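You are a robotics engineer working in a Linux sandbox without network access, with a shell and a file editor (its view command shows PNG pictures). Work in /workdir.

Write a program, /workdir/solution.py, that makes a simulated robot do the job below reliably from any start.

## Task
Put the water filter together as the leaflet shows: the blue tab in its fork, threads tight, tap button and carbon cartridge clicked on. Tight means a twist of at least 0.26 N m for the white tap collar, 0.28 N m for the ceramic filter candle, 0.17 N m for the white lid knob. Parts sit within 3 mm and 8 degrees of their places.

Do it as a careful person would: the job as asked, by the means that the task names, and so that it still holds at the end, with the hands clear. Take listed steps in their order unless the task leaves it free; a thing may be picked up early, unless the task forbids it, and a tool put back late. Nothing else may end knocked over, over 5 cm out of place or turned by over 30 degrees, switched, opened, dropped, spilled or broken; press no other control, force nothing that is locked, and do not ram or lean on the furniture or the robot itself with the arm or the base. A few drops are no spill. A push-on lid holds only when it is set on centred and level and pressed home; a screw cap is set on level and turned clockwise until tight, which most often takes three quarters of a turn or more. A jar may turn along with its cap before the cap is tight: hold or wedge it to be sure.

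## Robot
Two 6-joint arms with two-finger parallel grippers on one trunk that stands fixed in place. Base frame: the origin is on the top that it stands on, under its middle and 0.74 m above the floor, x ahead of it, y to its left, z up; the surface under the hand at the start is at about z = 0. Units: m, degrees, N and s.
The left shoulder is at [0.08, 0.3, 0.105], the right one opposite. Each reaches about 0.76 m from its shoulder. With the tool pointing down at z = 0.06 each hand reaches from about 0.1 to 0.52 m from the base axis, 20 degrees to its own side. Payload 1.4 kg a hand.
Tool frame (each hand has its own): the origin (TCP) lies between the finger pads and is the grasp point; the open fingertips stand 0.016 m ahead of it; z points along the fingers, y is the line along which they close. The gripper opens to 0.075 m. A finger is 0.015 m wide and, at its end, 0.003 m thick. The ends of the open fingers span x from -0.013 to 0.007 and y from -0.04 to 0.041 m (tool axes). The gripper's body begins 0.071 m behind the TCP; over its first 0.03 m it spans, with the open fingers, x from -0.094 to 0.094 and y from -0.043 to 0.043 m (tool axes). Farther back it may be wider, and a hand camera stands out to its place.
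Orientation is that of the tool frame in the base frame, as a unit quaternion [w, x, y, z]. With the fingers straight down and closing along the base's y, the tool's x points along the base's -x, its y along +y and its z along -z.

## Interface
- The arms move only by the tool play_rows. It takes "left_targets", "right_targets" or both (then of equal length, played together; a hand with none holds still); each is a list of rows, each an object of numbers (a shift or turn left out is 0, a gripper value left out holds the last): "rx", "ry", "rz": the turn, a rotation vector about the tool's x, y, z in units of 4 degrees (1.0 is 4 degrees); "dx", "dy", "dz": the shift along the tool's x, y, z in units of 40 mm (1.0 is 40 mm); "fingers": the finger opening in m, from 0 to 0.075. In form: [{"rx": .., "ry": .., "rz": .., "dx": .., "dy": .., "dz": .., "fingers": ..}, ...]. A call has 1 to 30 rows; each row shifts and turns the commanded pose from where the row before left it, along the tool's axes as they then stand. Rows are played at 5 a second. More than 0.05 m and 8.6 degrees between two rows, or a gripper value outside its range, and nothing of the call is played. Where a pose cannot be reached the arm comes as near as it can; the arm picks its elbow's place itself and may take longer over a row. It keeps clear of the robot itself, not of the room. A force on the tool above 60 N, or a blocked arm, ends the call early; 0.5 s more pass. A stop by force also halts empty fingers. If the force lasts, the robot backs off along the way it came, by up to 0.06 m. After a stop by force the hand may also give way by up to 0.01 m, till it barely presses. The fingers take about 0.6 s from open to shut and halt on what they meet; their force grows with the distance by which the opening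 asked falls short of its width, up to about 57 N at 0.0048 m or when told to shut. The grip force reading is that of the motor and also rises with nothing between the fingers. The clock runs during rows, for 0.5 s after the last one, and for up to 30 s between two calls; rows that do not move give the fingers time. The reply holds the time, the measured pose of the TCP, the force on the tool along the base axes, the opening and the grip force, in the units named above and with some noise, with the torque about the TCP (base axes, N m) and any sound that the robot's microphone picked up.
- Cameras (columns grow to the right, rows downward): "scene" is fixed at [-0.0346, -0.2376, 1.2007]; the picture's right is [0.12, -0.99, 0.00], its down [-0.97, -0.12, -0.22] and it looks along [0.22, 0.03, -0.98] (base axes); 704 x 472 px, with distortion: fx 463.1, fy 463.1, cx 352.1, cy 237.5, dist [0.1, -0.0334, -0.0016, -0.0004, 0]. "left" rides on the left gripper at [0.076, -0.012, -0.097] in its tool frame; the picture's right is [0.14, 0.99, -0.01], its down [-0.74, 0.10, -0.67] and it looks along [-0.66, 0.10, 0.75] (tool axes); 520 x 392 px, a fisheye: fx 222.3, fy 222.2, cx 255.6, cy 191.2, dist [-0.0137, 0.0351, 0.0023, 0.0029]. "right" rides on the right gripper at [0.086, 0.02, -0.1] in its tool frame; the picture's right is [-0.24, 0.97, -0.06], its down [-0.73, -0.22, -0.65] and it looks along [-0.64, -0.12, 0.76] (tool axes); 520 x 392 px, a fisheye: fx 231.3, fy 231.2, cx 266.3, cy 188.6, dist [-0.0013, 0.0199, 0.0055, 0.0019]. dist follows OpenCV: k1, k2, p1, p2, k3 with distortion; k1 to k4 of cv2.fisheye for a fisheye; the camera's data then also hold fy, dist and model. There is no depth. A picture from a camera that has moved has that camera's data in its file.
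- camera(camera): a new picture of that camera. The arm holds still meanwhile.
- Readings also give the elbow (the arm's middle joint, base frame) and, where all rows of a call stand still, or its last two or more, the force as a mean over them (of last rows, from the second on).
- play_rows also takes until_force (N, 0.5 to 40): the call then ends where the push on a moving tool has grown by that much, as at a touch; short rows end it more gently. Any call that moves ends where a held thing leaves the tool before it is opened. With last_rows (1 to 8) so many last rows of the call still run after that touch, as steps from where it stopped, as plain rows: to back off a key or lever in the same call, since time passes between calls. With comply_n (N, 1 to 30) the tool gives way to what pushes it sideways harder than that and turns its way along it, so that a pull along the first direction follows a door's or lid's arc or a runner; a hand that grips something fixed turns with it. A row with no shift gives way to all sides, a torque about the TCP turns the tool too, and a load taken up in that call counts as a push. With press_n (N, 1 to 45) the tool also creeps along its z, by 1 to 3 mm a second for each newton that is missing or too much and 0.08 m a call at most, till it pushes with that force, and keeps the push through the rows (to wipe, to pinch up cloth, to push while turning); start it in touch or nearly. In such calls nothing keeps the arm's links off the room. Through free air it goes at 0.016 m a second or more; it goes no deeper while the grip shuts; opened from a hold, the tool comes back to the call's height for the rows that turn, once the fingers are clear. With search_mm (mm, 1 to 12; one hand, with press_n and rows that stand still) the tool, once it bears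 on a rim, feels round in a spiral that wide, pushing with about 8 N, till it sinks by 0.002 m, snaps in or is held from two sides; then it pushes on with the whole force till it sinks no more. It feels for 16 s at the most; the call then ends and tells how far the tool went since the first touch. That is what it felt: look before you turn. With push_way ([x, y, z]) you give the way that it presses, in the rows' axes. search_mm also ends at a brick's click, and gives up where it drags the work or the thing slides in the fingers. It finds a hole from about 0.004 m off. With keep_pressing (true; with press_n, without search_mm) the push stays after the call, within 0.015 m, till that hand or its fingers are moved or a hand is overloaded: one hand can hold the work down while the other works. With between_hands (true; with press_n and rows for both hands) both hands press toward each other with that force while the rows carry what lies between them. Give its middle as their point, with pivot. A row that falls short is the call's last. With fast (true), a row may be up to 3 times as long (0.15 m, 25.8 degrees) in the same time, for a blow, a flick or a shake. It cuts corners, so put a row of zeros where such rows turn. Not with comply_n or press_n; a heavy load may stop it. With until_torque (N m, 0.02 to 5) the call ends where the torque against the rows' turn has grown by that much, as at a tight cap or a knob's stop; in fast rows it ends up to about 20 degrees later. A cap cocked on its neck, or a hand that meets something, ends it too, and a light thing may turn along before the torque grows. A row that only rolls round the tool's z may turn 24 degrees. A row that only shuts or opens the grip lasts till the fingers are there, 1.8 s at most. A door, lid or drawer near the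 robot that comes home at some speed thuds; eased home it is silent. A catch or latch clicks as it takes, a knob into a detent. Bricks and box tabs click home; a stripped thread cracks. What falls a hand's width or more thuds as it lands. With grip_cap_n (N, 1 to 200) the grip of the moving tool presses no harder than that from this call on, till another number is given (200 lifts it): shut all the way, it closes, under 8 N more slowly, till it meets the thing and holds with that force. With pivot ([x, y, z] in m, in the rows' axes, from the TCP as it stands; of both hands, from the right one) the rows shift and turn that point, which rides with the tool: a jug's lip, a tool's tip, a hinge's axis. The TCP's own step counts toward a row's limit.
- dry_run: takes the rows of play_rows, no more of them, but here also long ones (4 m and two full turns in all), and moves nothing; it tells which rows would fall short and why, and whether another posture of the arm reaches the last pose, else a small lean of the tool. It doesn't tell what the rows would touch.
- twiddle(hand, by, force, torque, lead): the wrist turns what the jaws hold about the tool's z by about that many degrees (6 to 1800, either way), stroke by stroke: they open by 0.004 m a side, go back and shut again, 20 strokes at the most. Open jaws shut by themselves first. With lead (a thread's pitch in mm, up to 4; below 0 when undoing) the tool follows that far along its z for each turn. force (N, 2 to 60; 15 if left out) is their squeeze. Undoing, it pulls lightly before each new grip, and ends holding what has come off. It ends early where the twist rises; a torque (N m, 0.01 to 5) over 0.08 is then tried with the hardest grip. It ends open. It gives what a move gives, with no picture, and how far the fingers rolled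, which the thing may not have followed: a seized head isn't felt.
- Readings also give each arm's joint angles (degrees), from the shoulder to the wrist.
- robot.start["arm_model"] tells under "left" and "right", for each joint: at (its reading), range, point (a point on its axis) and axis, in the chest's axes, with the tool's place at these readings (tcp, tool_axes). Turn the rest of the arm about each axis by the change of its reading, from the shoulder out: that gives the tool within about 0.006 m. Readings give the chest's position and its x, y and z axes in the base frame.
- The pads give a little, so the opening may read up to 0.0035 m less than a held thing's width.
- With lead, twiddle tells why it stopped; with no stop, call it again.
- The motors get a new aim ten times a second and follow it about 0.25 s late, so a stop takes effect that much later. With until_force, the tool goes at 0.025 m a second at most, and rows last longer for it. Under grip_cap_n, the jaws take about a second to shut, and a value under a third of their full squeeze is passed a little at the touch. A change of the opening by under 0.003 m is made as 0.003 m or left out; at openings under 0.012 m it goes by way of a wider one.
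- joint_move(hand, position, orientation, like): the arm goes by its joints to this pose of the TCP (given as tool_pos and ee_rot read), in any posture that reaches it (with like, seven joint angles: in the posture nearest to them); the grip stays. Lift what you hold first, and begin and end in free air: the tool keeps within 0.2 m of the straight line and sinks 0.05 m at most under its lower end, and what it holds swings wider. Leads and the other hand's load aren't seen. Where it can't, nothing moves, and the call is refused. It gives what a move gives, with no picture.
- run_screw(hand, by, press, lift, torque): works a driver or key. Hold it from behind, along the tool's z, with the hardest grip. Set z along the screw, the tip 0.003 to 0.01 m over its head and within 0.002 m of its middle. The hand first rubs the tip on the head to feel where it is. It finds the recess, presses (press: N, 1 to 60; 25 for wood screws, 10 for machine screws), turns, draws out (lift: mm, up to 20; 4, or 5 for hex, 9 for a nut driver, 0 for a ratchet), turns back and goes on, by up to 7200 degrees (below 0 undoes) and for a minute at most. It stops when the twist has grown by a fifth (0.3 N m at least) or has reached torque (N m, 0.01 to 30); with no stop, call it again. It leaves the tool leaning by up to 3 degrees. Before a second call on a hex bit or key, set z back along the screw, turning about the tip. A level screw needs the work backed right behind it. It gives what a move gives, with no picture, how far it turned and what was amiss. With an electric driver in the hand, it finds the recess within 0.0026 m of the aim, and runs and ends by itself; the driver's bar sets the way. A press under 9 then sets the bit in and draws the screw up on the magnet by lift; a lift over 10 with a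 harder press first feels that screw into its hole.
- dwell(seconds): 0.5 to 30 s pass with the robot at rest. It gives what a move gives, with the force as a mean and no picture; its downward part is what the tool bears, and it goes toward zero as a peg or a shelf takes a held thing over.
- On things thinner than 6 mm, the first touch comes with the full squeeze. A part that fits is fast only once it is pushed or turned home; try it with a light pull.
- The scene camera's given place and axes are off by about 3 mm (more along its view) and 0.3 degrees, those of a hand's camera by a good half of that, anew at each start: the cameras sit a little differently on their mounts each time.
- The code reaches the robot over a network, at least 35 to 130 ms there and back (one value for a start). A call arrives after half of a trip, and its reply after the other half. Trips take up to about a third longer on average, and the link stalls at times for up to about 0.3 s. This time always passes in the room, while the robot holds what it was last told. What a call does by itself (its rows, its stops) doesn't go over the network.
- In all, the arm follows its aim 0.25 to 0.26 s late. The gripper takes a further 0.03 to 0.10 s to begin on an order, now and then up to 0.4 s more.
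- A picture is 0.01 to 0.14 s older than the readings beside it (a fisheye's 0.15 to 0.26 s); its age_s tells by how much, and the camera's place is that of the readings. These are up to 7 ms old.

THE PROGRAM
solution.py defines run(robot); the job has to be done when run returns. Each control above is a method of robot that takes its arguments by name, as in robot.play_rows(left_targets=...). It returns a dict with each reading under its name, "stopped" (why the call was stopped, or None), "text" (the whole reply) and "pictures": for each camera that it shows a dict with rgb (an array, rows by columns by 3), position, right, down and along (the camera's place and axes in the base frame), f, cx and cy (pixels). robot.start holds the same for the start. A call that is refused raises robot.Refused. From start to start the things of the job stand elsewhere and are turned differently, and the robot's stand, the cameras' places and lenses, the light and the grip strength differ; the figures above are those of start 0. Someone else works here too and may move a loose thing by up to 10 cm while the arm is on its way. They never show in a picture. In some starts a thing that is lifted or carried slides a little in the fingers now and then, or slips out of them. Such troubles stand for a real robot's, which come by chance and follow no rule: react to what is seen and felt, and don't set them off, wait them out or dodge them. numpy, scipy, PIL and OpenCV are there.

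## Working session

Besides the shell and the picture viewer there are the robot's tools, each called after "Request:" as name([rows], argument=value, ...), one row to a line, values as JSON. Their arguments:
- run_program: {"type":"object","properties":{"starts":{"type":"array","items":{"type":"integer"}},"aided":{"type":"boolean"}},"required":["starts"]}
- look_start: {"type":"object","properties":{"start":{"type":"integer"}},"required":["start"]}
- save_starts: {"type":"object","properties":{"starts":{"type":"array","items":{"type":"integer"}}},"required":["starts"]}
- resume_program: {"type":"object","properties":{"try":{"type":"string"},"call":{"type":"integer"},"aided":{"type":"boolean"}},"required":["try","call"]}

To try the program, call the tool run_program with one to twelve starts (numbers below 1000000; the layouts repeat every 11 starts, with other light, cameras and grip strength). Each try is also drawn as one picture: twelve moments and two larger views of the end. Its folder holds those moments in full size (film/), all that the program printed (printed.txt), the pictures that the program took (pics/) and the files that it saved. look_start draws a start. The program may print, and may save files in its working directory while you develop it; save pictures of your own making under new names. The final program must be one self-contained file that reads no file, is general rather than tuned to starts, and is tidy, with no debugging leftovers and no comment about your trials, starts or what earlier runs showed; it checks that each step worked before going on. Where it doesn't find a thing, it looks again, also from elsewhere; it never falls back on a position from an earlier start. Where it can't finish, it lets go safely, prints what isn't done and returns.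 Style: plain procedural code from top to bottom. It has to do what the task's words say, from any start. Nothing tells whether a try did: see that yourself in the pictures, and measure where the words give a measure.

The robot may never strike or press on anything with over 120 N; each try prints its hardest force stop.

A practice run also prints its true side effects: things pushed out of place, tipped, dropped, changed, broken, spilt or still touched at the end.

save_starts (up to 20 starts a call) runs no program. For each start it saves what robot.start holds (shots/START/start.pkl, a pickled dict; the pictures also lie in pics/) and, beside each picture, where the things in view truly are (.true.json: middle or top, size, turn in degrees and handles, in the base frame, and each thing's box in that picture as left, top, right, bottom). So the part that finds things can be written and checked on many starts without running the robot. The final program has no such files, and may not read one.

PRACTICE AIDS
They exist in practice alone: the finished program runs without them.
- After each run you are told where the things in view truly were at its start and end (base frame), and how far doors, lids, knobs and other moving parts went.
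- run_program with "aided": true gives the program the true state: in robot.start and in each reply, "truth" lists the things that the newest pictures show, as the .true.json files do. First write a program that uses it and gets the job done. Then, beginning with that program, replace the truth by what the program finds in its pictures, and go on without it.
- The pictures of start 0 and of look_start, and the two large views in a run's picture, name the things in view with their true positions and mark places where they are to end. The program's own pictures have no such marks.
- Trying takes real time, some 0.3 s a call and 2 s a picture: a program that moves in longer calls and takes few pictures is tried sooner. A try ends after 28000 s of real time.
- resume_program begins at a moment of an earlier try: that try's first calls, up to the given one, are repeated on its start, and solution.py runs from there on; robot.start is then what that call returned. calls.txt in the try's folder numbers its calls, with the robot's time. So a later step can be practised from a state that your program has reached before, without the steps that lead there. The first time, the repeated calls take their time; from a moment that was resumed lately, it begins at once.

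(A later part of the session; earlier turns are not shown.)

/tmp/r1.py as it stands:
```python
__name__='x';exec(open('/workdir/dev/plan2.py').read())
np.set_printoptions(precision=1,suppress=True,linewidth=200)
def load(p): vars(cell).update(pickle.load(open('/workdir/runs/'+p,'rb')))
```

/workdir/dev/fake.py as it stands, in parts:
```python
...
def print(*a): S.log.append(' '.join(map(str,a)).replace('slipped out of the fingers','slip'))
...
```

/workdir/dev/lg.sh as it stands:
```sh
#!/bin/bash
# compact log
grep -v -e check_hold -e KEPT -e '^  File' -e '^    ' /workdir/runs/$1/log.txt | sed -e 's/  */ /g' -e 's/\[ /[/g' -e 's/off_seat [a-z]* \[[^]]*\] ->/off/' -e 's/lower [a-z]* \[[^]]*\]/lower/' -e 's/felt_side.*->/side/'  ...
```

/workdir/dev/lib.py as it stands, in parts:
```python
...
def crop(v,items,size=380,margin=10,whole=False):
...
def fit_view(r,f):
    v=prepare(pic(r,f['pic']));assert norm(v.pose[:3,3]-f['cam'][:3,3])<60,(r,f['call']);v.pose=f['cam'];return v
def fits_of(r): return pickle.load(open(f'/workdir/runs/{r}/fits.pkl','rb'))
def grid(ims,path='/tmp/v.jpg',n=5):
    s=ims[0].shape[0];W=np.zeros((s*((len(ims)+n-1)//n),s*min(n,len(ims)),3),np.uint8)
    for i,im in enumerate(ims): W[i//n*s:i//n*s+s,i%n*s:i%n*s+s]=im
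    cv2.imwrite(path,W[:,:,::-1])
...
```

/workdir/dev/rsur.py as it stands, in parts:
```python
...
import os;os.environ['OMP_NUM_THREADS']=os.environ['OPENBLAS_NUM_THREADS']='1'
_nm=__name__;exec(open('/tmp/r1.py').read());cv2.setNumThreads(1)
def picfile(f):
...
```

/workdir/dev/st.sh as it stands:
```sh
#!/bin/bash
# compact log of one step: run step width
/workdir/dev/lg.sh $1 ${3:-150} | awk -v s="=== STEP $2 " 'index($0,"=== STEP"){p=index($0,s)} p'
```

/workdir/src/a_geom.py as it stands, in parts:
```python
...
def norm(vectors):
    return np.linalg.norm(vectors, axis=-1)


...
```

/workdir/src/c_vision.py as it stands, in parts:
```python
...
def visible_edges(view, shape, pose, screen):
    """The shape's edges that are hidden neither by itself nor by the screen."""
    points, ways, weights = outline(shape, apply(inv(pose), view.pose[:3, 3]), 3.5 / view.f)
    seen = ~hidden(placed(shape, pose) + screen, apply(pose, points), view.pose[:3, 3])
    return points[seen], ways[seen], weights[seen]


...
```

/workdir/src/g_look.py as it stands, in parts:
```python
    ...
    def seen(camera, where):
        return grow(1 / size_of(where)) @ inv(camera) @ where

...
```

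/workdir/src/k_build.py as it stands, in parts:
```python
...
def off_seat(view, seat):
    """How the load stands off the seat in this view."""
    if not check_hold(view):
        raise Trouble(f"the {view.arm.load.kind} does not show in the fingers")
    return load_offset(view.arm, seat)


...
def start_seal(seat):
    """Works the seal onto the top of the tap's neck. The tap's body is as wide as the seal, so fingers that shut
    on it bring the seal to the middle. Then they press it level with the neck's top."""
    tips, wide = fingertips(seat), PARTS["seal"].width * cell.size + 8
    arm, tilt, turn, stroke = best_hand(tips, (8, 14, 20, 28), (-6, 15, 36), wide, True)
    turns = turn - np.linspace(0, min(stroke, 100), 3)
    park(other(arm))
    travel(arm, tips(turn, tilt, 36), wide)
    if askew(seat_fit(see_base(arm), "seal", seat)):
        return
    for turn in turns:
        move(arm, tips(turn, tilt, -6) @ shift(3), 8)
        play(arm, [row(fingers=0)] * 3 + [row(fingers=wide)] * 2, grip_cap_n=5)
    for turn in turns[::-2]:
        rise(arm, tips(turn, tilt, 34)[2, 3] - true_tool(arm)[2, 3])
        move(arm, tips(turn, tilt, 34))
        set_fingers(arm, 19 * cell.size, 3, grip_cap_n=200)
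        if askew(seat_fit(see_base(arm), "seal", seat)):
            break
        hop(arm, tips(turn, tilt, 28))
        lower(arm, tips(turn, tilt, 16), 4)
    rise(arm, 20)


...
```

View /tmp/v1.jpg

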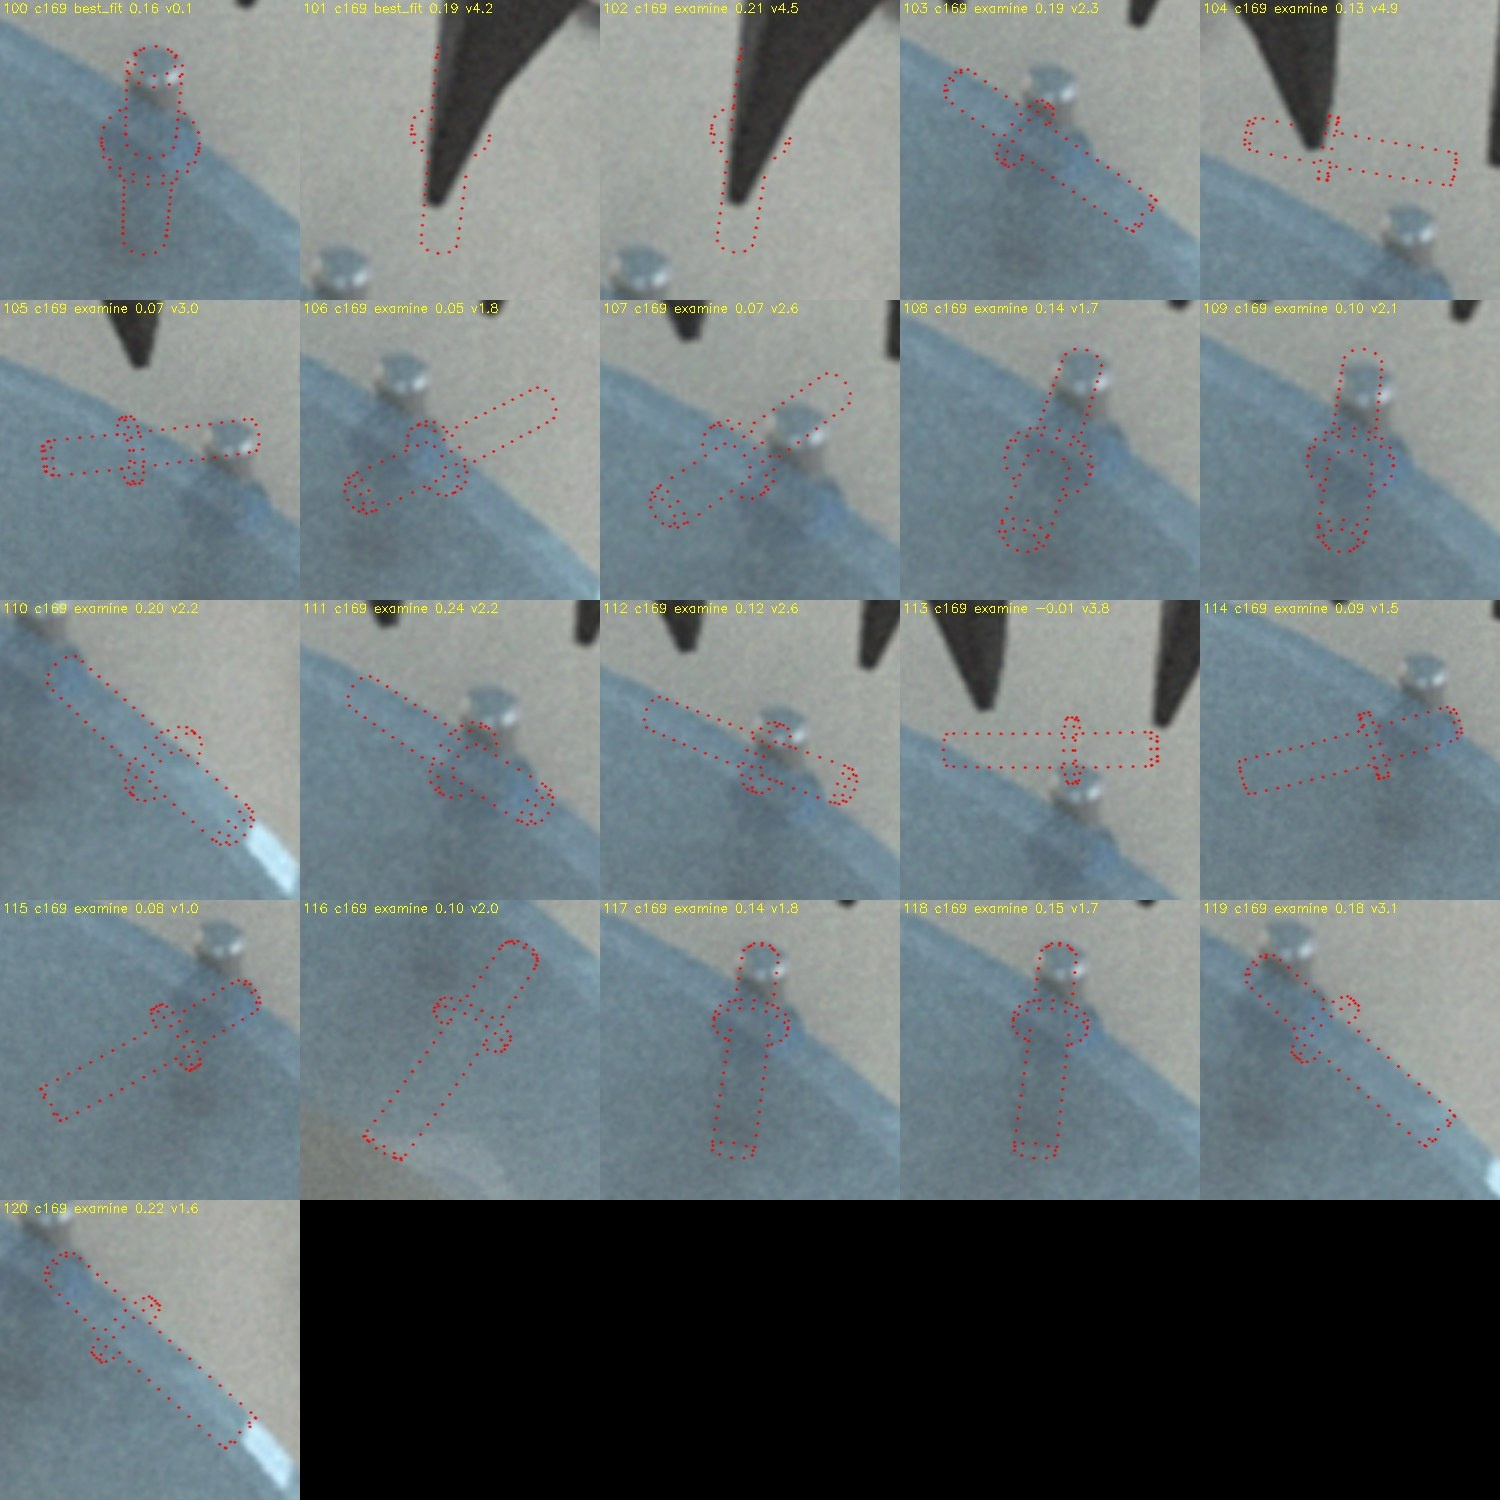

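```bash
cd /workdir; cat > /tmp/q1.py <<'E'
exec(open('/tmp/r1.py').read())
r='076_start71';F=fits_of(r);ims=[];seen=set()
for f in F:
    if f['call'] in (582,606,611,627,630,636,650,668,674,722,728) and f['who'] in('seat_fit','check_hold') and f['call'] not in seen:
        seen.add(f['call']);v=fit_view(r,f);e=visible_edges(v,f['shape'],f['found'].pose,f['screen'])
        a=crop(v,[(f['found'].pose,(e[0][::9],e[1][::9]))],330,22);cv2.putText(a,f"c{f['call']} {f['found'].score:.2f}",(2,14),0,0.5,(255,255,0),1);ims.append(a)
        print(f['call'],[(t['name'][:12],np.round(np.array(t['centre'])*1000).tolist(),t.get('size'),t.get('tilt_deg',t.get('tilt'))) for t in f['truth'] if 'washer' in t['name'] and t['centre'][2]>0.05 and t['centre'][1]<0.25])
grid(ims,n=4)
E
python3 /tmp/q1.py; dev/st.sh 076_start71 8 170 | cut -c1-150 | tail -n +71 | grep -v "best_hand\|side \[" | head -70
```

```text
582 []
606 [('black rubber', [392.0, 220.0, 125.0], [0.03, 0.03, 0.005], 18)]
611 [('black rubber', [391.0, 220.0, 122.0], [0.03, 0.03, 0.005], 21)]
627 [('black rubber', [399.0, 217.0, 121.0], [0.03, 0.03, 0.005], 5)]
630 [('black rubber', [397.0, 217.0, 120.0], [0.03, 0.03, 0.005], 7)]
636 [('black rubber', [397.0, 217.0, 120.0], [0.03, 0.03, 0.005], 7)]
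650 [('black rubber', [396.0, 217.0, 119.0], [0.03, 0.03, 0.005], 6)]
668 [('black rubber', [396.0, 218.0, 119.0], [0.03, 0.03, 0.005], 6)]
674 [('black rubber', [396.0, 218.0, 119.0], [0.03, 0.03, 0.005], 6)]
722 [('black rubber', [395.0, 215.0, 135.0], [0.03, 0.03, 0.005], 4)]
728 [('black rubber', [396.0, 217.0, 120.0], [0.03, 0.03, 0.005], 6)]
[731|1138] seat_check left washer [22.6 39.1 132.2] -> [-0.4 -0.4 7.8 3.2 -3.2 0. ]
[734|1143] seat_check left washer [22.6 39.1 132.2] -> [-0.6 -0.2 7.3 3.1 -5.7 0. ]
[743|1156] lower 5 -> 6.4 F[0.8 -0.3 6.9] T[-0.04, 0.06, 0.0] o15.7 z138.5
[744|1158] bear 7 0 moved [-0.5 0.8 -0.1] [0.2 0.5 0. ] F[-0.3 0.2 6.1] T[-0.09, -0.05, 0.01] o15.7 z138.4 
[745|1159] bear 12 0 moved [-0. 0.1 -0.8] [0. 0.1 -0. ] F[0.2 0.1 10.8] T[-0.12, -0.02, 0.02] o15.7 z137.6 [-0. 1. 1. 3. 0. -0.]
[748|1161] seat_check left washer [22.6 39.1 132.2] -> [0. -0.5 5.7 4.6 -3.3 0. ]
[751|1165] seat_check left washer [22.6 39.1 132.2] -> [-0.9 -1. 7.5 2.9 -3.4 0. ]
[754|1170] seat_check left washer [22.6 39.1 132.2] -> [-0.6 -0.2 7. 3.3 -6. -0. ]
[763|1183] lower 5 -> 6.0 F[-1. -0. 7.] T[-0.02, 0.07, -0.05] o15.7 z138.2
[764|1184] bear 7 0 moved [-0.6 -0.2 -0.1] [0.1 0.5 -0. ] F[-1.3 0.5 6.4] T[-0.07, -0.02, -0.05] o15.7 z138.0 
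[765|1186] bear 12 0 moved [-0.5 0.3 -0.6] [0.2 0.2 -0.1] F[0.7 -0.1 11. ] T[-0.11, 0.02, 0.03] o15.7 z137.4 [-0. 1. 1. 3. 0. -0.]
[768|1188] seat_check left washer [22.6 39.1 132.2] -> [0.3 -0.6 5.8 4.5 -3.3 0. ]
[771|1192] seat_check left washer [22.6 39.1 132.2] -> [-0.6 -0.8 7.3 3.2 -3.1 0. ]
[774|1197] seat_check left washer [22.6 39.1 132.2] -> [-0.5 0.1 7.3 3.2 -5.6 0. ]
[781|1207] grip left washer 0 -> None F[-2.4 0.8 10.1] T[-0.09, 0.1, -0.04] o28.3 z133.4
[783|1210] take_off [22.6 39.1 132.2] [-0.5 -0.6 7.3 3.2 -3.3 0. ] -> None
washer: the washer did not sit well
[791|1222] survey -> view missing []
[796|1238] lower -> 15.6 F[-0.4 0.1 5.8] T[0.06, 0.09, 0.0] o28.3 z10.5
[799|1242] set_down left [140. 0. -5.] -80.0 -> None
[799|1242] next_carry washer [393.1 216.1 111.4] -> (washer[144. 1. -5.] plan(left w0 t24 -70>80 sFalse m20) None)
[804|1246] examine view washer[143. 1. -5.] [143.4 0.6 -5. ] 5 -> fit(0.85 v0.0 l0)
[805|1246] go_above washer[143. 1. -5.] plan(left w0 t24 -70>80 sFalse m20) -> True
[808|1253] lower 3 -> 5.1 F[-0. 0.1 4.2] T[0.02, 0.07, -0.03] o45.4 z10.8
[810|1258] grip left washer 0 -> None F[-0.4 1.1 7.7] T[0.06, 0.01, -0.01] o28.0 z10.6
[814|1262] off [-0.6 0. 34.3 -0. -0.6 0.2]
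[816|1265] off [0.3 -1.6 27.3 0. 0. -0.3]
[818|1268] off [0.4 -1.6 25.4 -0.1 -1.4 0.2]
[820|1271] off [1.2 -0.3 24.2 0.1 2.1 -0.3]
[823|1279] lower -> 15.2 F[1. 0.1 5.7] T[-0.03, 0.04, 0.04] o28.8 z143.0
washer: the washer does not show in the fingers
[832|1292] survey -> view missing []
[837|1308] lower -> 15.1 F[-0.8 2.7 5.4] T[0.03, -0.07, 0.04] o28.3 z10.5
[840|1312] set_down left [140. 0. -5.] -80.0 -> None
[840|1312] next_carry washer [395.1 215.6 111.3] -> (washer[136. 3. -5.] plan(left w0 t24 -80>80 sFalse m20) None)
[845|1316] examine view washer[136. 3. -5.] [136.1 3.4 -5. ] 5 -> fit(0.85 v0.0 l0)
[846|1316] go_above washer[136. 3. -5.] plan(left w0 t24 -80>80 sFalse m20) -> True
[849|1323] lower 3 -> 5.3 F[0. 0.5 5.2] T[0.0, 0.15, -0.05] o45.4 z10.9
[850|1326] grip left washer 0 -> None F[-0.4 1.2 5.2] T[0.03, 0.03, 0.01] o26.6 z10.6
[854|1330] off [-1.6 5.2 36.4 0.2 -0.7 0.2]
[856|1333] off [0.8 -3.8 28.6 0.1 -0.1 0.1]
[858|1336] off [-1.7 0.9 25.5 -0. -0.1 -0.1]
[860|1338] off [0.5 -2.8 23.2 -0.3 -0.6 0.2]
[862|1344] lower -> 19.9 F[-0.1 -0.3 4.9] T[-0.01, 0.04, 0.0] o26.6 z147.4
[863|1344] off [1.4 -0.9 21.6 -0.1 0.9 0. ]
[866|1353] lower -> 17.3 F[0.5 -0.4 5.4] T[0.01, 0.0, -0.01] o26.6 z144.7
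[867|1353] off [3.1 -0.8 21.1 -0.3 9.1 -0. ]
[870|1361] lower -> 18.3 F[0.2 -0.3 5.3] T[0.03, 0.02, -0.03] o26.6 z144.2
[871|1361] off [2.3 -2.3 20.6 1. 12.6 0.3]
[874|1370] lower -> 17.3 F[0.1 -0.7 5.6] T[-0.01, -0.01, 0.0] o28.3 z142.0
[875|1370] off [0.6 0.4 19.4 1.2 21. 0.2]
[878|1379] lower -> 18.2 F[0.2 -0.1 5.7] T[0.03, 0.08, -0.01] o28.3 z141.5
[879|1379] off [1. -0.2 19.6 1.9 22.5 -0.1]
[881|1384] lower -> 19.1 F[0.5 -0.7 5.2] T[0.02, 0.03, 0.02] o28.3 z142.2
[882|1384] off [3.4 0.9 19.7 1.7 22.9 -0.2]
[885|1393] lower -> 18.8 F[-0.8 0.4 5.1] T[-0.01, -0.04, -0.01] o28.3 z141.8
[886|1393] off [1.7 -0.9 19.5 2.4 22.7 0. ]
[888|1398] lower -> 20.7 F[0.8 -0.4 4.9] T[-0.01, -0.05, 0.01] o28.3 z143.6
[889|1398] off [1.8 -5.6 21.5 1.9 23.2 -0. ]
[892|1407] lower -> 19.8 F[1.2 -0.3 5.8] T[-0.02, 0.02, 0.01] o28.3 z142.7
[893|1407] off [2.7 -3.6 20.9 2. 22.6 0.1]
[896|1415] lower -> 19.0 F[-1.1 -0.3 5.8] T[-0.06, -0.03, 0.02] o28.3 z142.0
[897|1415] off [1. 1. 19.5 1.3 23.1 0.1]
[899|1421] lower -> 19.5 F[0.6 -0.7 5. ] T[-0.04, -0.02, -0.01] o28.3 z142.4
[900|1421] off [2. 1.8 20. 1.3 23.7 0.1]
[903|1429] lower -> 18.5 F[0.5 0.1 5.3] T[0.0, 0.07, -0.01] o28.3 z141.4
[904|1429] off [0.5 -0.3 19.6 2.2 23.2 0.2]
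[906|1435] lower -> 19.8 F[1.1 -0.2 5.2] T[0.0, 0.0, 0.0] o28.3 z142.8
[907|1435] off [0.6 -2.2 20.1 1.9 23.1 0. ]
[909|1441] lower -> 20.3 F[1.5 -0.4 4.6] T[-0.02, -0.01, 0.0] o28.3 z143.2
```

View /tmp/v.jpg

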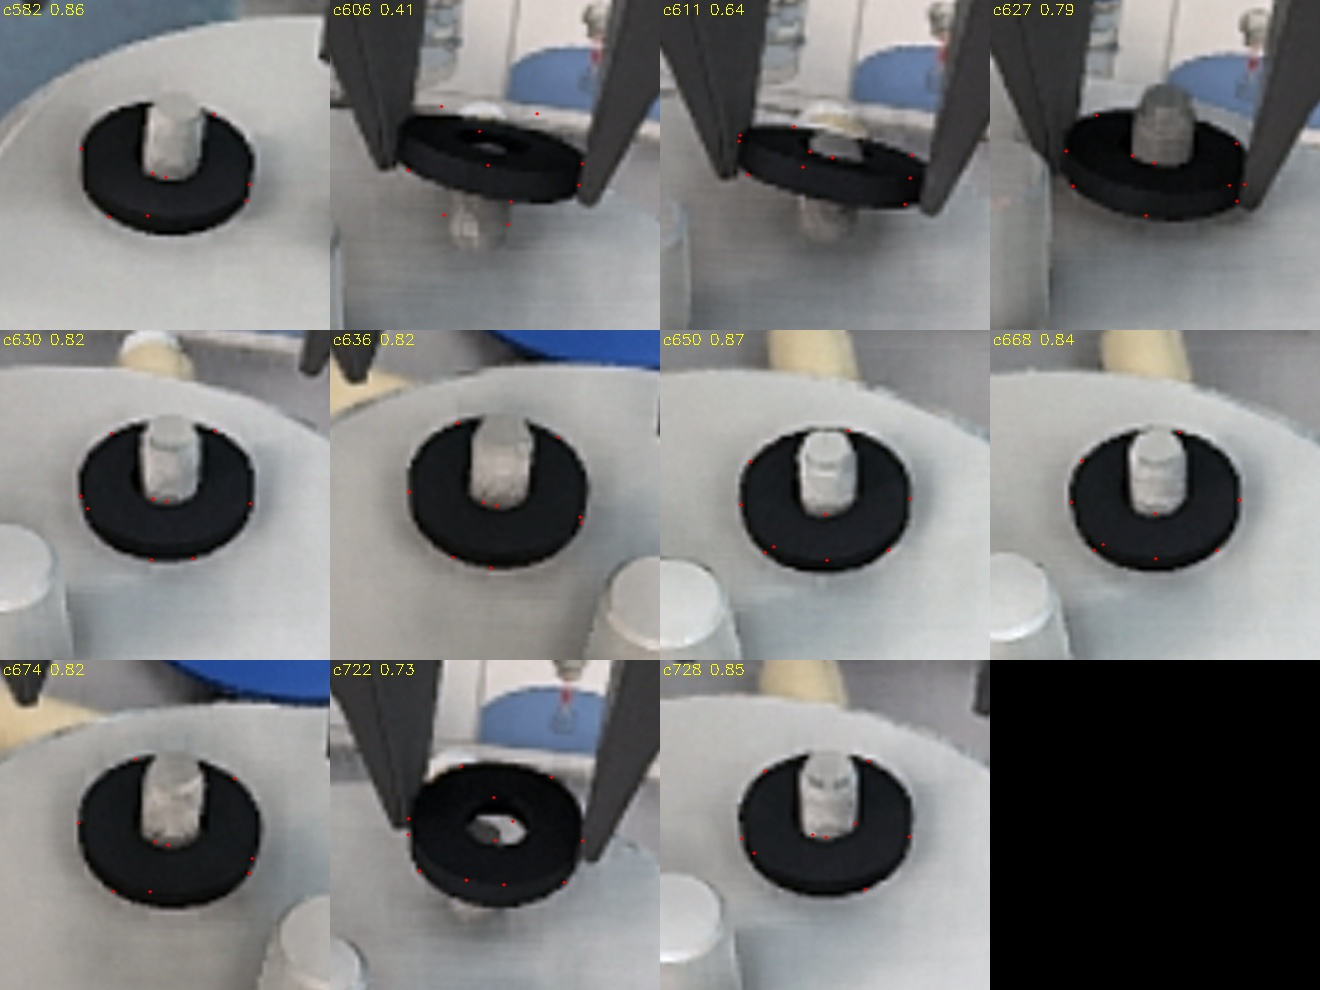

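```bash
cd /workdir; sed -n '/^PARTS = {/,/^}/p' src/i_plan.py; for r in runs/076_start* runs/075_start* runs/074_start*; do for s in 7 8 9; do dev/st.sh $(basename $r) $s 140 2>/dev/null | awk -v r=$(basename $r) '/lower ->/{l=$4; if(o!="")printf "%s(%s)>%s ", substr(r,10), o, l; o=""; aft=1; next} /\] off \[/{x=$0; sub(/.*off \[/,"",x); split(x,a," "); if(aft){printf "[%.1f z%.1f t%.0f] ", sqrt(a[1]*a[1]+a[2]*a[2]), a[3], sqrt(a[4]*a[4]+a[5]*a[5]); o="-"} else o=sprintf("%.1f",sqrt(a[1]*a[1]+a[2]*a[2]))} /grip /{aft=0;o=""}'; done; done | sed -e 's/[0-9][0-9](-)//g' | fold -w 220
```

```text
PARTS = {
    "seal": part(71.5, 88.7, 17, 4.3, 13, 29.8, (4, 20, 40), 8),
    "spindle": part(53.2, 88.7, 28, 52, 10.5, 9.6, (0, 20, 52), 25),
    "collar": part(77.8, 113.4, 16.3, 11, 10, 31.6, (0, 20, 40), 40),
    "button": part(104, 113.4, 7, 8, 10, 26.8, (0, 20, 40), 40),
    "mineral": part(46.5, 54.7, 6.4, 24, 9, 54.6, (-8, 10, 32), 40),
    "carbon": part(76.6, 85.8, 11.5, 18, 7, 53.6, (-8, 10, 32), 40),
    "deck": part(112.9, 127.5, 2.5, 33, 6, 16.8, (12, 30, 60), 57),
    "washer": part(132.2, 152, 11, 4.3, 13, 33.6, (8, 25, 44), 7),
    "candle": part(138, 154.2, 13, 55, 4, 37.4, (58, 64, 86), 40),
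    "candle's top": part(138, 231, 0, 90, 8, 28.4, (20, 45, 68), 57),
    "sleeve": part(131.3, 231, 70, 55, 6, 45.8, (32, 45, 68), 8),
    "base's wall": part(0, 119.6, 0, 110, 7, 1.8, (8, 40, 76), 30, 82.9),
    "tank": part(125.2, 231, 2.7, 107, 7, 2.1, (36, 55, 72), 57, 82.3),
    "lid": part(234.7, 241.6, 2.7, 29, 10, 23, (24, 40, 60), 57),
    "knob": part(269.8, 281.2, 11, 21, 8, 34.6, (28, 45, 60), 40),
}
71(1.0)>0.3 71(1.2)>12.9 [0.4 z16.7 t16] >12.8 [1.5 z12.9 t20] >16.9 [2.1 z17.3 t19] >18.0 [4.5 z17.0 t18] >11.6 [3.5 z12.9 t14] >11.0 [3.5 z6.5 t7] 71(1.2)>22.2 [1.2 z25.1 t3] >5.9 71(1.2)>15.2 71(2.8)>19.9 [1.7 z21.6 t
1] >17.3 [3.2 z21.1 t9] >18.3 [3.3 z20.6 t13] >17.3 [0.7 z19.4 t21] >18.2 [1.0 z19.6 t23] >19.1 [3.5 z19.7 t23] >18.8 [1.9 z19.5 t23] >20.7 [5.9 z21.5 t23] >19.8 [4.5 z20.9 t23] >19.0 [1.4 z19.5 t23] >19.5 [2.7 z20.0 t24
] >18.5 [0.6 z19.6 t23] >19.8 [2.3 z20.1 t23] >20.3 [3.0 z23.5 t24] >20.7 [1.7 z19.2 t23] >18.5 [5.8 z19.2 t23] 72(1.3)>-0.6 72(1.0)>-0.1 72(0.5)>-0.2 73(0.6)>0.2 73(0.2)>-0.4 73(0.7)>-1.6 74(0.3)>-0.6 74(1.9)>0.4 74(0.3
)>-0.2 75(1.3)>0.1 75(0.2)>-0.0 75(1.0)>0.4 76(0.9)>-0.1 76(1.2)>-0.3 76(1.4)>-0.6 77(0.6)>0.1 77(0.9)>-0.0 77(0.5)>-0.4 79(0.9)>-1.0 79(1.1)>-0.2 79(0.1)>-0.1 80(0.6)>-0.5 80(0.6)>14.6 [0.3 z16.8 t5] >16.7 [0.4 z17.2 t6
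] >17.9 [0.8 z18.2 t6] >16.3 [0.6 z17.2 t10] >3.4 80(0.6)>-0.3 81(1.2)>-0.2 81(0.8)>1.0 81(1.0)>-0.5 60(1.0)>-0.3 60(0.2)>0.2 60(0.7)>0.3 61(0.1)>0.2 61(0.5)>-0.8 61(2.6)>0.3 62(0.3)>-0.1 62(0.6)>0.2 62(0.4)>-0.2 64(0.6)
>0.5 64(0.6)>0.4 64(0.6)>12.2 64(0.5)>15.4 [0.4 z16.5 t8] >3.6 65(0.1)>-0.1 65(0.3)>0.5 65(0.4)>-0.2 66(0.4)>0.3 66(0.6)>0.4 66(0.4)>0.7 67(0.3)>-0.2 67(0.4)>-0.6 67(0.2)>0.5 68(0.4)>-0.1 68(0.3)>-1.1 68(0.2)>0.0 69(0.4)
>-1.1 69(1.2)>-0.1 69(0.6)>-0.1 70(0.6)>0.2 70(0.2)>0.1 70(0.6)>-1.1 39(0.1)>-0.2 39(0.5)>-0.1 39(0.2)>0.0 42(0.3)>-0.1 42(0.4)>10.8 [1.6 z13.3 t35] >12.9 [1.5 z12.9 t37] >14.9 [0.6 z13.8 t37] >13.9 [0.7 z13.1 t37] >13.3
 [0.7 z12.4 t37] >12.9 [0.3 z12.7 t37] >13.1 [0.7 z12.4 t37] >13.9 [0.5 z12.9 t36] >13.6 [1.6 z12.9 t36] >13.4 [0.8 z13.5 t38] >13.2 [2.0 z12.2 t38] >20.6 [3.2 z20.9 t39] >14.9 [2.9 z14.3 t38] >14.4 [1.8 z14.1 t39] >13.1
 [3.1 z12.5 t39] >17.2 [3.1 z16.6 t39] >20.5 42(0.1)>0.0 42(0.1)>0.1 44(0.9)>-0.0 44(0.5)>-0.1 44(0.4)>-0.4 45(2.3)>11.3 45(1.3)>0.2 45(1.2)>0.1 45(1.4)>0.5 46(1.2)>15.4 [0.7 z17.9 t0] >0.9 46(0.5)>-0.8 46(1.2)>11.7 [0.6
 z14.7 t15] >14.7 [1.0 z15.6 t14] >18.4 [2.4 z19.1 t12] >1.9 49(0.5)>14.6 [0.4 z17.5 t3] >1.5 49(0.5)>0.4 49(1.1)>1.3 52(1.6)>-0.4 52(0.4)>-1.2 52(0.3)>0.1 
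```

```bash
cd /workdir; f(){ dev/lg.sh $1 190 | grep -B$3 -A$4 "$2" | cut -c1-190; echo; }; f 076_start72 "tank is not where" 4 3; f 076_start72 "robot is in its" 4 3; f 076_start73 "was stopped on its" 4 5; f 076_start75 "lid did not sit" 12 3; f 076_start80 "no mineral is" 2 3;  f 076_start80 "knob is not" 3 3
```

```text
[572|913] seat_check right washer [22.6 -39.1 132.2] -> [0.4 -0.2 -0.4 7.4 3. 0. ]
[572|913] base est [367.3 -4.9 -0.6] -77.5 size 0.968 true [342. -16. 61.] tilt 0 yaw -77.0 [-0.001, 0.124] [(([333., -34., 130.]), 0, 179.0, [0.128, 0.133]), (([406., -17., 130.]), 0, -172.
[572|913] === STEP 10 ('candle', 0)
[572|913] next_carry candle [408.9 -18.1 132.9] -> (tank[487. 233. -1.] plan(left w180 t54 -20>10 sFalse m34) [420. 460. -0.6])
candle: the tank is not where it was seen
[662|1029] survey -> view missing []
[662|1029] next_carry candle [408.9 -18.1 132.9] -> (candle[135. -232. 18.] plan(right w0 t88 -12>0 sFalse m17) [308.2 -371.8 17.7])
[667|1056] examine view candle[134. -233. 18.] [157.1 -271.7 -0.5] 5 -> fit(0.60 v0.1 l90)

[1172|1977] >> left hand would fall short: row 29 (row 29: the arm would meet the robot's body; short by 0.007 m and 1.0 degrees; no clear posture reaches the last pose from here; it does wi
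[1173|1977] >> left hand would fall short: row 29 (row 29: the arm would meet the robot's body; short by 0.007 m and 1.0 degrees; no clear posture reaches the last pose from here; it does wi
[1174|1977] >> left hand would fall short: row 29 (row 29: the arm would meet the robot's body; short by 0.007 m and 1.0 degrees; no clear posture reaches the last pose from here; it does wi
[1175|1977] >> left hand would fall short: row 29 (row 29: the arm would meet the robot's body; short by 0.007 m and 1.0 degrees; no clear posture reaches the last pose from here; it does wi
knob: the robot is in its left arm's way
[1184|1988] survey -> view missing []
[1184|1988] next_carry knob [366.1 -2.5 260.6] -> (knob[142. 297. -0.] plan(left w0 t-28 30>-110 sFalse m15) [200. 180. -0.1])
[1189|2000] examine view knob[144. 294. -0.] [143.7 293.6 -0.2] 5 -> fit(0.73 v0.0 l0)

[940|1355] base est [335.8 173.6 -1.9] -110.3 size 0.974 true [310. 174. 61.] tilt 0 yaw -112.0 [-0.002, 0.124] []
[940|1355] === STEP 11 ('candle', 1)
[940|1355] next_carry candle [363.9 139.8 132.5] -> (candle[168. 182. 16.] plan(left w-24 t76 12>0 sFalse m5) [305.2 -20. 16.5])
[944|1367] >> stopped in row 12 (left hand): the arm was blocked (arm near the robot's body); the commanded pose is now the measured one
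candle: the left arm was stopped on its way
[1029|1465] survey -> view missing []
[1029|1465] next_carry candle [363.9 139.8 132.5] -> (candle[168. 182. 16.] plan(left w-24 t76 12>0 sFalse m5) [305.2 -20. 16.5])
[1034|1488] examine view candle[167. 180. 16.] [179.5 223.7 -2. ] 5 -> fit(0.60 v0.9 l90)
[1035|1488] >> left hand would fall short: row 1, 2, 3 (row 1: the arm would meet the robot's body; short by 0.009 m and 0.0 degrees; another posture of the arm reaches the last pose)
[1035|1488] go_above candle[167. 180. 16.] plan(left w-24 t76 12>0 sFalse m5) -> False

[1189|2006] off [0.2 1.5 12.8 0.3 -0. 0.6]
[1191|2009] off [0.1 -0.5 11.2 -0.3 -0.3 -0.3]
[1193|2015] lower -> 2.0 F[-3.3 -0.4 4.7] T[0.03, -0.07, 0.02] o21.1 z259.4
[1193|2015] side [0.8 0.1]
[1194|2015] off [0.9 0.3 2. -0.4 -1.2 -0.2]
[1194|2015] IN by readings [0.9 0.3 2. -0.4 -1.2 -0.2]
[1197|2018] seat_check left lid [0. 0. 234.7] -> [1. -1.2 -4.3 1.2 -2. 0. ]
[1197|2018] best_hand fn (20 32 44 56 68) (0) 45 True -> (left 56 130.0 80.0)
[1200|2023] seat_check left lid [0. 0. 234.7] -> [1.4 -0.4 -2.8 0. -0. 0. ]
[1203|2029] seat_check left lid [0. 0. 234.7] -> [-0.8 -7.5 -0.7 0.2 -0. 0. ]
[1210|2041] grip left lid 0 -> None F[0.5 0.2 2.8] T[-0.02, 0.03, -0.03] o21.1 z256.2
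[1211|2042] take_off [0. 0. 234.7] [1. -1.2 -2.8 0.2 -0. 0. ] -> None
lid: the lid did not sit well
[1219|2052] survey -> view missing []
[1228|2072] lower -> 15.7 F[-0.7 1.1 5. ] T[0.06, 0.03, -0.05] o21.1 z30.4
[1231|2075] set_down left [260. -20. -5.7] -50.0 -> None

[382|594] base est [435.8 -36.1 0.4] -74.9 size 0.952 true [414. -49. 60.] tilt 0 yaw -75.0 [-0.001, 0.122] [(([322., -67., 107.]), 0, -124.0, [0.099, 0.116])]
[382|594] === STEP 4 ('mineral', 0)
mineral: no mineral is to be seen
[467|688] survey -> view missing ['mineral']
[472|707] look_at [416. -156. 0.4] -> view
[472|707] examine view mineral [416. -156. 0.4] 11 -> fit(0.18 v2.2 l90)

[1094|1968] set_down left [340. -260. -0.2] -60.0 -> None
[1094|1968] next_carry knob [440.3 -34.5 257. ] -> (knob[344. -261. -0.] plan(right w0 t48 10>130 s40.0 m19) None)
[1100|1980] examine view knob[344. -261. -0.] [343.8 -260.6 -0.2] 15 -> fit(0.33 v0.4 l90)
knob: the knob is not where it was seen
[1185|2076] survey -> view missing ['knob']
[1190|2091] look_at [336. -256. -0.2] -> view
[1190|2091] examine view knob [336. -256. -0.2] 11 -> fit(0.77 v1.0 l0)
```

```bash
cd /workdir; cat > /tmp/q1.py <<'E'
exec(open('/tmp/r1.py').read())
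ims=[]
for r,c0,c1 in (('076_start80',1094,1100),('076_start72',573,580),('076_start75',1197,1203)):
  for f in fits_of(r):
    if c0<=f['call']<=c1 and f['who'] in('locate','seat_fit'):
        v=fit_view(r,f);e=visible_edges(v,f['shape'],f['found'].pose,f['screen'])
        if not len(e[0]): print('none',r,f['call']);e=visible_edges(v,f['shape'],f['found'].pose,[])
        a=crop(v,[(f['found'].pose,(e[0][::3],e[1][::3]))],300,32);cv2.putText(a,f"{r[-2:]} c{f['call']} {f['who'][0]} {f['found'].score:.2f} v{norm(f['found'].values):.1f}",(2,14),0,0.5,(255,255,0),1);ims.append(a)
grid(ims,n=5)
E
python3 /tmp/q1.py; sed -n '/^\[94[0-9]|/p' runs/076_start73/log.txt | cut -c1-200 | tail -3; sed -n '941,946p' runs/076_start73/calls.txt | cut -c1-300; cat src/f_motion.py
```

```text
[940|1355] === STEP 11 ('candle', 1)
[940|1355] next_carry candle [363.9 139.8 132.5] -> (candle[168. 182.  16.] plan(left w-24 t76 12>0 sFalse m5) [305.2 -20.   16.5])
[944|1367]   >> stopped in row 12 (left hand): the arm was blocked (arm near the robot's body); the commanded pose is now the measured one
941 1362.0 s dry_run
942 1367.4 s play_rows
943 1367.5 s dry_run
944 1370.5 s play_rows
945 1371.8 s play_rows
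946 1373.4 s play_rows


# ---------------------------------------------------------------- keeping clear and moving

ROW_UNITS = {"dx": 40, "dy": 40, "dz": 40, "rx": 4, "ry": 4, "rz": 4}
ROOM = 22.0  # more clearance than this counts no further
ALOFT = np.array([0.0, 10, 50, 70, 90, 0])  # joint angles with the hand high above everything
UPPER_ARM, FOREARM = [box((-35, 35), (-40, 40), (-30, 300), 0)], [box((-35, 275), (-40, 40), (-30, 100), 0)]
ELBOW_ROOM = [box((-50, 50), (-56, 56), (-40, 310), 0)]  # what a hand leaves free round the other upper arm
WRIST_LINK = [box((-40, 35), (-35, 35), (-110, 0), 0), box((35, 100), (-29, 29), (-103, -45), 0)]
ARM_BALLS = [np.array([(0, 0, z, 38) for z in (150, 190, 230, 264)]),
             np.array([(x, 0, min(x, 60), 36) for x in (45, 90, 130, 170, 210, 245)]),
             np.array([(0, 0, -40, 36), (40, 0, -74, 35), (72, 0, -74, 37)])]
STAND = [post(0, 0, 54, 50, -10), dict(box((-24, 24), (-24, 24), (0, 700)), clear=True)] + [
    dict(body, guarded=True) for y in (300, -300)
    for body in (post(64, y, 61, 112, -10), post(60, y, 46, 160), box((22, 102), (y - 106, y + 106), (-10, 57)))]


def arm_shape(arm, joints=None):
    joints = arm.joints if joints is None else joints
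    parts = [placed(shape, pose) for shape, pose in zip((UPPER_ARM, FOREARM, WRIST_LINK), links(arm, joints))]
    camera = box(*(arm.mount[:3, 3, None] + ((-65, 25), (-18, 18), (-25, 12))), 0)
    load = placed(arm.load.shape, arm.load.hold) if arm.load else []
    return sum(parts, placed(gripper_shape(arm.opening) + [camera] + load, true_tool(arm, joints)))


def other(arm):
    return cell.arms[arm.side > 0]


def standing():
    return [thing for thing in cell.things if not any(thing is arm.load for arm in cell.arms)]


def lose(thing):
    """Strikes off a part that has fallen, or is not as it seemed. Gives its kind."""
    for arm in cell.arms:
        arm.load = None if arm.load is thing else arm.load
    cell.things = [it for it in cell.things if it is not thing]
    cell.toppled |= {thing.kind} & set(LEANS)
    return thing.kind


def obstacles(without=None):
    """Everything on the table as one shape."""
    return sum((placed(thing.shape, thing.pose) for thing in standing() if thing is not without), STAND + cell.clutter)


def clearance(arm, joints, opening, around, carried=None):
    """For each set of joint angles, how near the arm and the points it carries come to the shape around."""
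    tools = true_tool(arm, joints)
    groups = [(tools, gripper_balls(opening, arm.mount[:3, 3])), *zip(links(arm, joints), ARM_BALLS)]
    if carried is not None:
        groups.append((tools, np.c_[carried, np.zeros(len(carried))]))
    points = np.concatenate([apply(poses, balls[:, :3]) for poses, balls in groups], 1)
    radii = np.concatenate([balls[:, 3] for _, balls in groups])
    over_table = points[..., 2] - cell.errors[TABLE] + 10 * (radii == 0)
    return np.minimum((np.minimum(distances(around, points), over_table) - radii).min(1), ROOM)


def skin(shape):
    """Points that outline a shape for keeping it clear of others."""
    spacing = max(8.0, shape[0]["high"][0] / 5)
    points = np.concatenate([outline(shape, eye, spacing / 1e4)[0] for eye in circle(1e4, 1e3, 8)[:4]])
    return points[np.unique(np.round(points / spacing * 1.2), axis=0, return_index=True)[1]]


def row(offset=(0.0,), fingers=None):
    """The row for this shift and turn; with fingers, also for that opening."""
    values = {key: float(value / unit) for key, unit, value in zip(ROW_UNITS, ROW_UNITS.values(), offset)}
    return values if fingers is None else dict(values, fingers=float(np.clip(fingers, 0, 75)) / 1000)


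def play(arm, rows, **options):
    """Plays the rows. Tells whether a force or torque ended them early."""
    arm.strain = 0.0
    for first in range(0, len(rows), 30):
        try:
            note(cell.robot.play_rows(**{arm.name + "_targets": rows[first:first + 30]}, **options))
        except cell.robot.Refused as refusal:
            raise Trouble(f"a move was refused ({refusal})")
        cell.last_seen = true_tool(arm)[:3, 3] * (1, 1, 0.5) if arm.load else cell.last_seen
        if arm.load and "left the tool" in str(cell.reply["stopped"]):
            raise Lost(f"the {lose(arm.load)} slipped out of the fingers")
        if cell.reply["stopped"] or "out of reach" in cell.reply["text"]:
            break
    return bool(rows and cell.reply["stopped"])


def rows_through(arm, joints, brisk=False, pace=1.0):
    """Rows from the tool's reading through the poses of these joint readings; brisk ones skip some."""
    if joint_margin(joints).min() < -1:
        raise Trouble(f"the {arm.name} arm does not reach there")

    def length(a, b):
        step = offset_of(inv(a) @ b)
        return max(norm(step[:3]) / 47, norm(step[3:]) / 8.3) / pace

    poses, here, rows = links(arm, joints)[3], links(arm, arm.joints + arm.strain)[3], []
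    for i, pose in enumerate(poses):
        if brisk and i + 1 < len(poses) and length(here, poses[i + 1]) < 1:
            continue
        step, count = offset_of(inv(here) @ pose), int(length(here, pose)) + 1
        for k in range(count):
            rows.append(row(offset_of(inv(nudge(step * k / count)) @ nudge(step * (k + 1) / count))))
        here = pose
    return rows


def line(start, goal, stride):
    """Poses on the straight way to goal, at most stride apart."""
    step = offset_of(inv(start) @ goal)
    count = int(max(norm(step[:3]) / stride, norm(step[3:]) / min(stride / 2, 6))) + 1
    return np.array([start @ nudge(step * k / count) for k in range(1, count + 1)])


def move(arm, goal, stride=15.0, rest=1, **options):
    """Moves the tool straight to goal, then rests for so many rows."""
    rows = rows_through(arm, joints_for(arm, line(true_tool(arm), goal, stride)))
    return play(arm, rows + [row()] * rest, **options)


def settle(arm, goal, within=0.5):
    """Moves to goal and corrects what the soft joints fell short by."""
    for count in range(3):
        error = offset_of(inv(true_tool(arm)) @ goal)
        if norm(error[:3]) < within and norm(error[3:]) < 1:
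            return
        if count and norm(error[:3]) > 11 or move(arm, goal):
            raise Trouble(f"the {arm.name} arm is held up")


def leaning(arm, tool):
    """The joint readings for this tool pose, with the hand leaning outward as far as the wrist's range demands."""
    frame = shift(*tool[:3, 3]) @ spin("z", bearing((tool - arm.foot)[:3, 3]))
    joints = joints_for(arm, frame @ spin("y", -np.arange(30.0)) @ inv(frame) @ tool)
    return joints[(joints[:, 3] < HIGH[3]).argmax()]


def rise(arm, height):
    """Straight up by this height, or as far as the arm gets. A hand that has pressed needs a second go."""
    goal = shift(z=height) @ true_tool(arm)
    for _ in range(2):
        joints = np.array([leaning(arm, tool) for tool in line(true_tool(arm), goal, 15.0)])
        joints = joints[np.cumprod(joint_margin(joints) > -0.5) > 0]
        if len(joints) and goal[2, 3] - true_tool(arm)[2, 3] > min(5, height / 2):
            play(arm, rows_through(arm, joints))


def hop(arm, goal):
    """Goes to a near goal from above. All joints come in the same way each time, so their friction and play repeat."""
    up, over, down = joints_for(arm, np.array([shift(z=9) @ true_tool(arm), shift(z=9) @ goal, goal]))
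    swung = np.r_[np.clip([up, over + (0.8, 0, 0, 0, 2, 1.5), over], LOW, HIGH), [down]]
    play(arm, rows_through(arm, swung[[0, 1, 1, 2, 3, 3]]))


def easing(arm):
    """Rows that end a push."""
    return rows_through(arm, np.array([arm.joints] * 3)) if np.any(arm.strain) else []


def set_fingers(arm, opening, rows=4, **options):
    play(arm, easing(arm) + [row(fingers=opening)] * rows, **options)


def off_foot(arm, tools):
    """How far the wrist keeps out of the space over the arm's foot, where the arm cannot follow its rows."""
    return norm((tools @ WRIST - arm.foot)[..., :2, 3]) - 110


def way_to(arm, goal, opening, nearer=0):
    """Joint readings along a free way to the goal's. Branches grow upward from both ends till two can be joined.
    The way comes in two halves; the second is for fingers with this opening. Failing that, it may pass nearer to things."""
    around = obstacles() + arm_shape(other(arm))
    carried = apply(arm.load.hold, skin(arm.load.shape) - 12 * UP * (arm.load.kind in WIDE)) if arm.load else None
    ends = np.array([arm.joints, goal])
    openings, end_points = (arm.opening, opening), true_tool(arm, ends)[:, :3, 3]
    end_gaps = np.concatenate([clearance(arm, ends[[k]], openings[k], around, carried) for k in (0, 1)])
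    innermost = min(off_foot(arm, true_tool(arm, ends)).min() - 4, 0)
    bars = [(posture, min(14, 0.8 * np.abs(ends - posture).max(1).min())) for posture, _, cost in arm.shunned if cost == np.inf]

    def leg(a, b, stride=4 - nearer / 7):
        return np.linspace(a, b, int(np.abs(b - a) @ (1, 1, 0.7, 0.5, 0.4, 0.3) / stride) + 2)[1:]

    def spare(a, b):
        joints = leg(a, b)
        tools = true_tool(arm, joints)
        if off_foot(arm, tools).min() < innermost or any(np.abs(joints - posture).max(1).min() < within for posture, within in bars):
            return -1
        away = norm(tools[:, None, :3, 3] - end_points)
        wanted = np.clip(end_gaps - 2 + 0.15 * away - nearer, np.minimum(end_gaps - 2, 1), ROOM - 2 - nearer / 2).min(1)
        half = away.argmin(1)
        return min((clearance(arm, joints[half == k], openings[k], around, carried) - wanted[half == k]).min() for k in set(half))

    def over_top(tree):
        stems = (stem + [np.r_[stem[-1][0], ALOFT[1:]]] for stem in tree[:4] + tree[4:][-4:])
        return next((stem for stem in stems if spare(*stem[-2:]) > 0), tree[0])

    rng, trees, tried = cell.rng, [[[end]] for end in ends], set()
    for count in range(12):
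        for tree in trees if count else ():
            for length in rng.uniform(0.1, min(0.3 + 0.4 * count, 1.6), 6):
                stem = tree[rng.integers(len(tree)) * (count > 3)]
                step = length * rng.normal((0, -22, -8, 0, 0, 0), (8, 14, 18, 18, 8, 20))
                step += (count in (4, 7, 10)) * (ALOFT - stem[-1]) * (0, 0.6, 0.4, 0.4, 0.4, 0)
                point = np.clip(stem[-1] + step, LOW + 3, HIGH - 3)
                tree += [stem + [point]] if spare(stem[-1], point) > 0 else []
        detours = {(i, j): norm(np.diff(a + b[::-1], axis=0)).sum() * rng.uniform(1, 1 + 0.3 * count * (count > 3))
                   for i, a in enumerate(trees[0]) for j, b in enumerate(trees[1]) if (i, j) not in tried}
        shortest = sorted(detours, key=detours.get)[:14]
        tried.update(shortest)
        pairs = [(trees[0][i], trees[1][j]) for i, j in shortest]
        for first, second in pairs + [map(over_top, trees)] * (count % 4 == 3):
            if spare(first[-1], second[-1]) > 0:
                corners = first + second[::-1]
                way = np.concatenate([leg(a, b, 1) for a, b in zip(corners, corners[1:])] + [[goal]])
                half = norm(true_tool(arm, way)[:, None, :3, 3] - end_points).argmin(1)
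                return np.split(way, [max(half.argmax(), 1)])
    if nearer > 15:
        raise Trouble(f"no free way for the {arm.name} arm")
    return way_to(arm, goal, opening, nearer + 6)


def travel(arm, goal, opening=None):
    """Takes the tool through free air to the goal pose; an empty hand takes on this opening half way."""
    joints = joints_for(arm, goal)
    if joint_margin(joints) < 0:
        raise Trouble(f"the {arm.name} arm does not reach there")
    for _ in range(5):
        halves = way_to(arm, joints, arm.opening if opening is None else opening)
        if not barred(arm, np.concatenate(halves)):
            break
    else:
        raise Trouble(f"the robot is in its {arm.name} arm's way")
    rows = rows_through(arm, np.concatenate(halves), brisk=True)
    if opening is not None:
        rows.insert(len(rows_through(arm, halves[0], brisk=True)) - 1, row(fingers=opening))
    if play(arm, rows + [row()] * 2) or norm(true_tool(arm)[:3, 3] - goal[:3, 3]) > 30:
        raise Trouble(f"the {arm.name} arm was stopped on its way")


def barred(arm, way):
    """Asks the robot whether its own body bars the way through these joint readings, and bears that in mind."""
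    way = way[::-(len(way) // 30 + 1)][::-1]
    with suppress(cell.robot.Refused):
        answer = cell.robot.dry_run(**{arm.name + "_targets": rows_through(arm, way, pace=99)})["text"]
        if short := re.search(r"fall short: row (\d+)", answer):
            arm.shunned.append((way[int(short[1]) - 1], 7, np.inf))
            return True
    return False


def tool_at(point, heading, tilt):
    """The tool pose at a point, with level jaws; the fingers lean from straight down toward the heading."""
    return shift(*point) @ spin("z", heading) @ spin("y", -tilt) @ DOWN


def parked(arm, heading=55):
    """The tool's pose with the arm high and so far to its own side."""
    return arm.foot @ spin("z", heading * arm.side) @ tool_at((290, 0, 260), 0, 40)


def park(arm, heading=55):
    if norm((true_tool(arm) - parked(arm, heading))[:3, 3]) > 30:
        travel(arm, parked(arm, heading))
```

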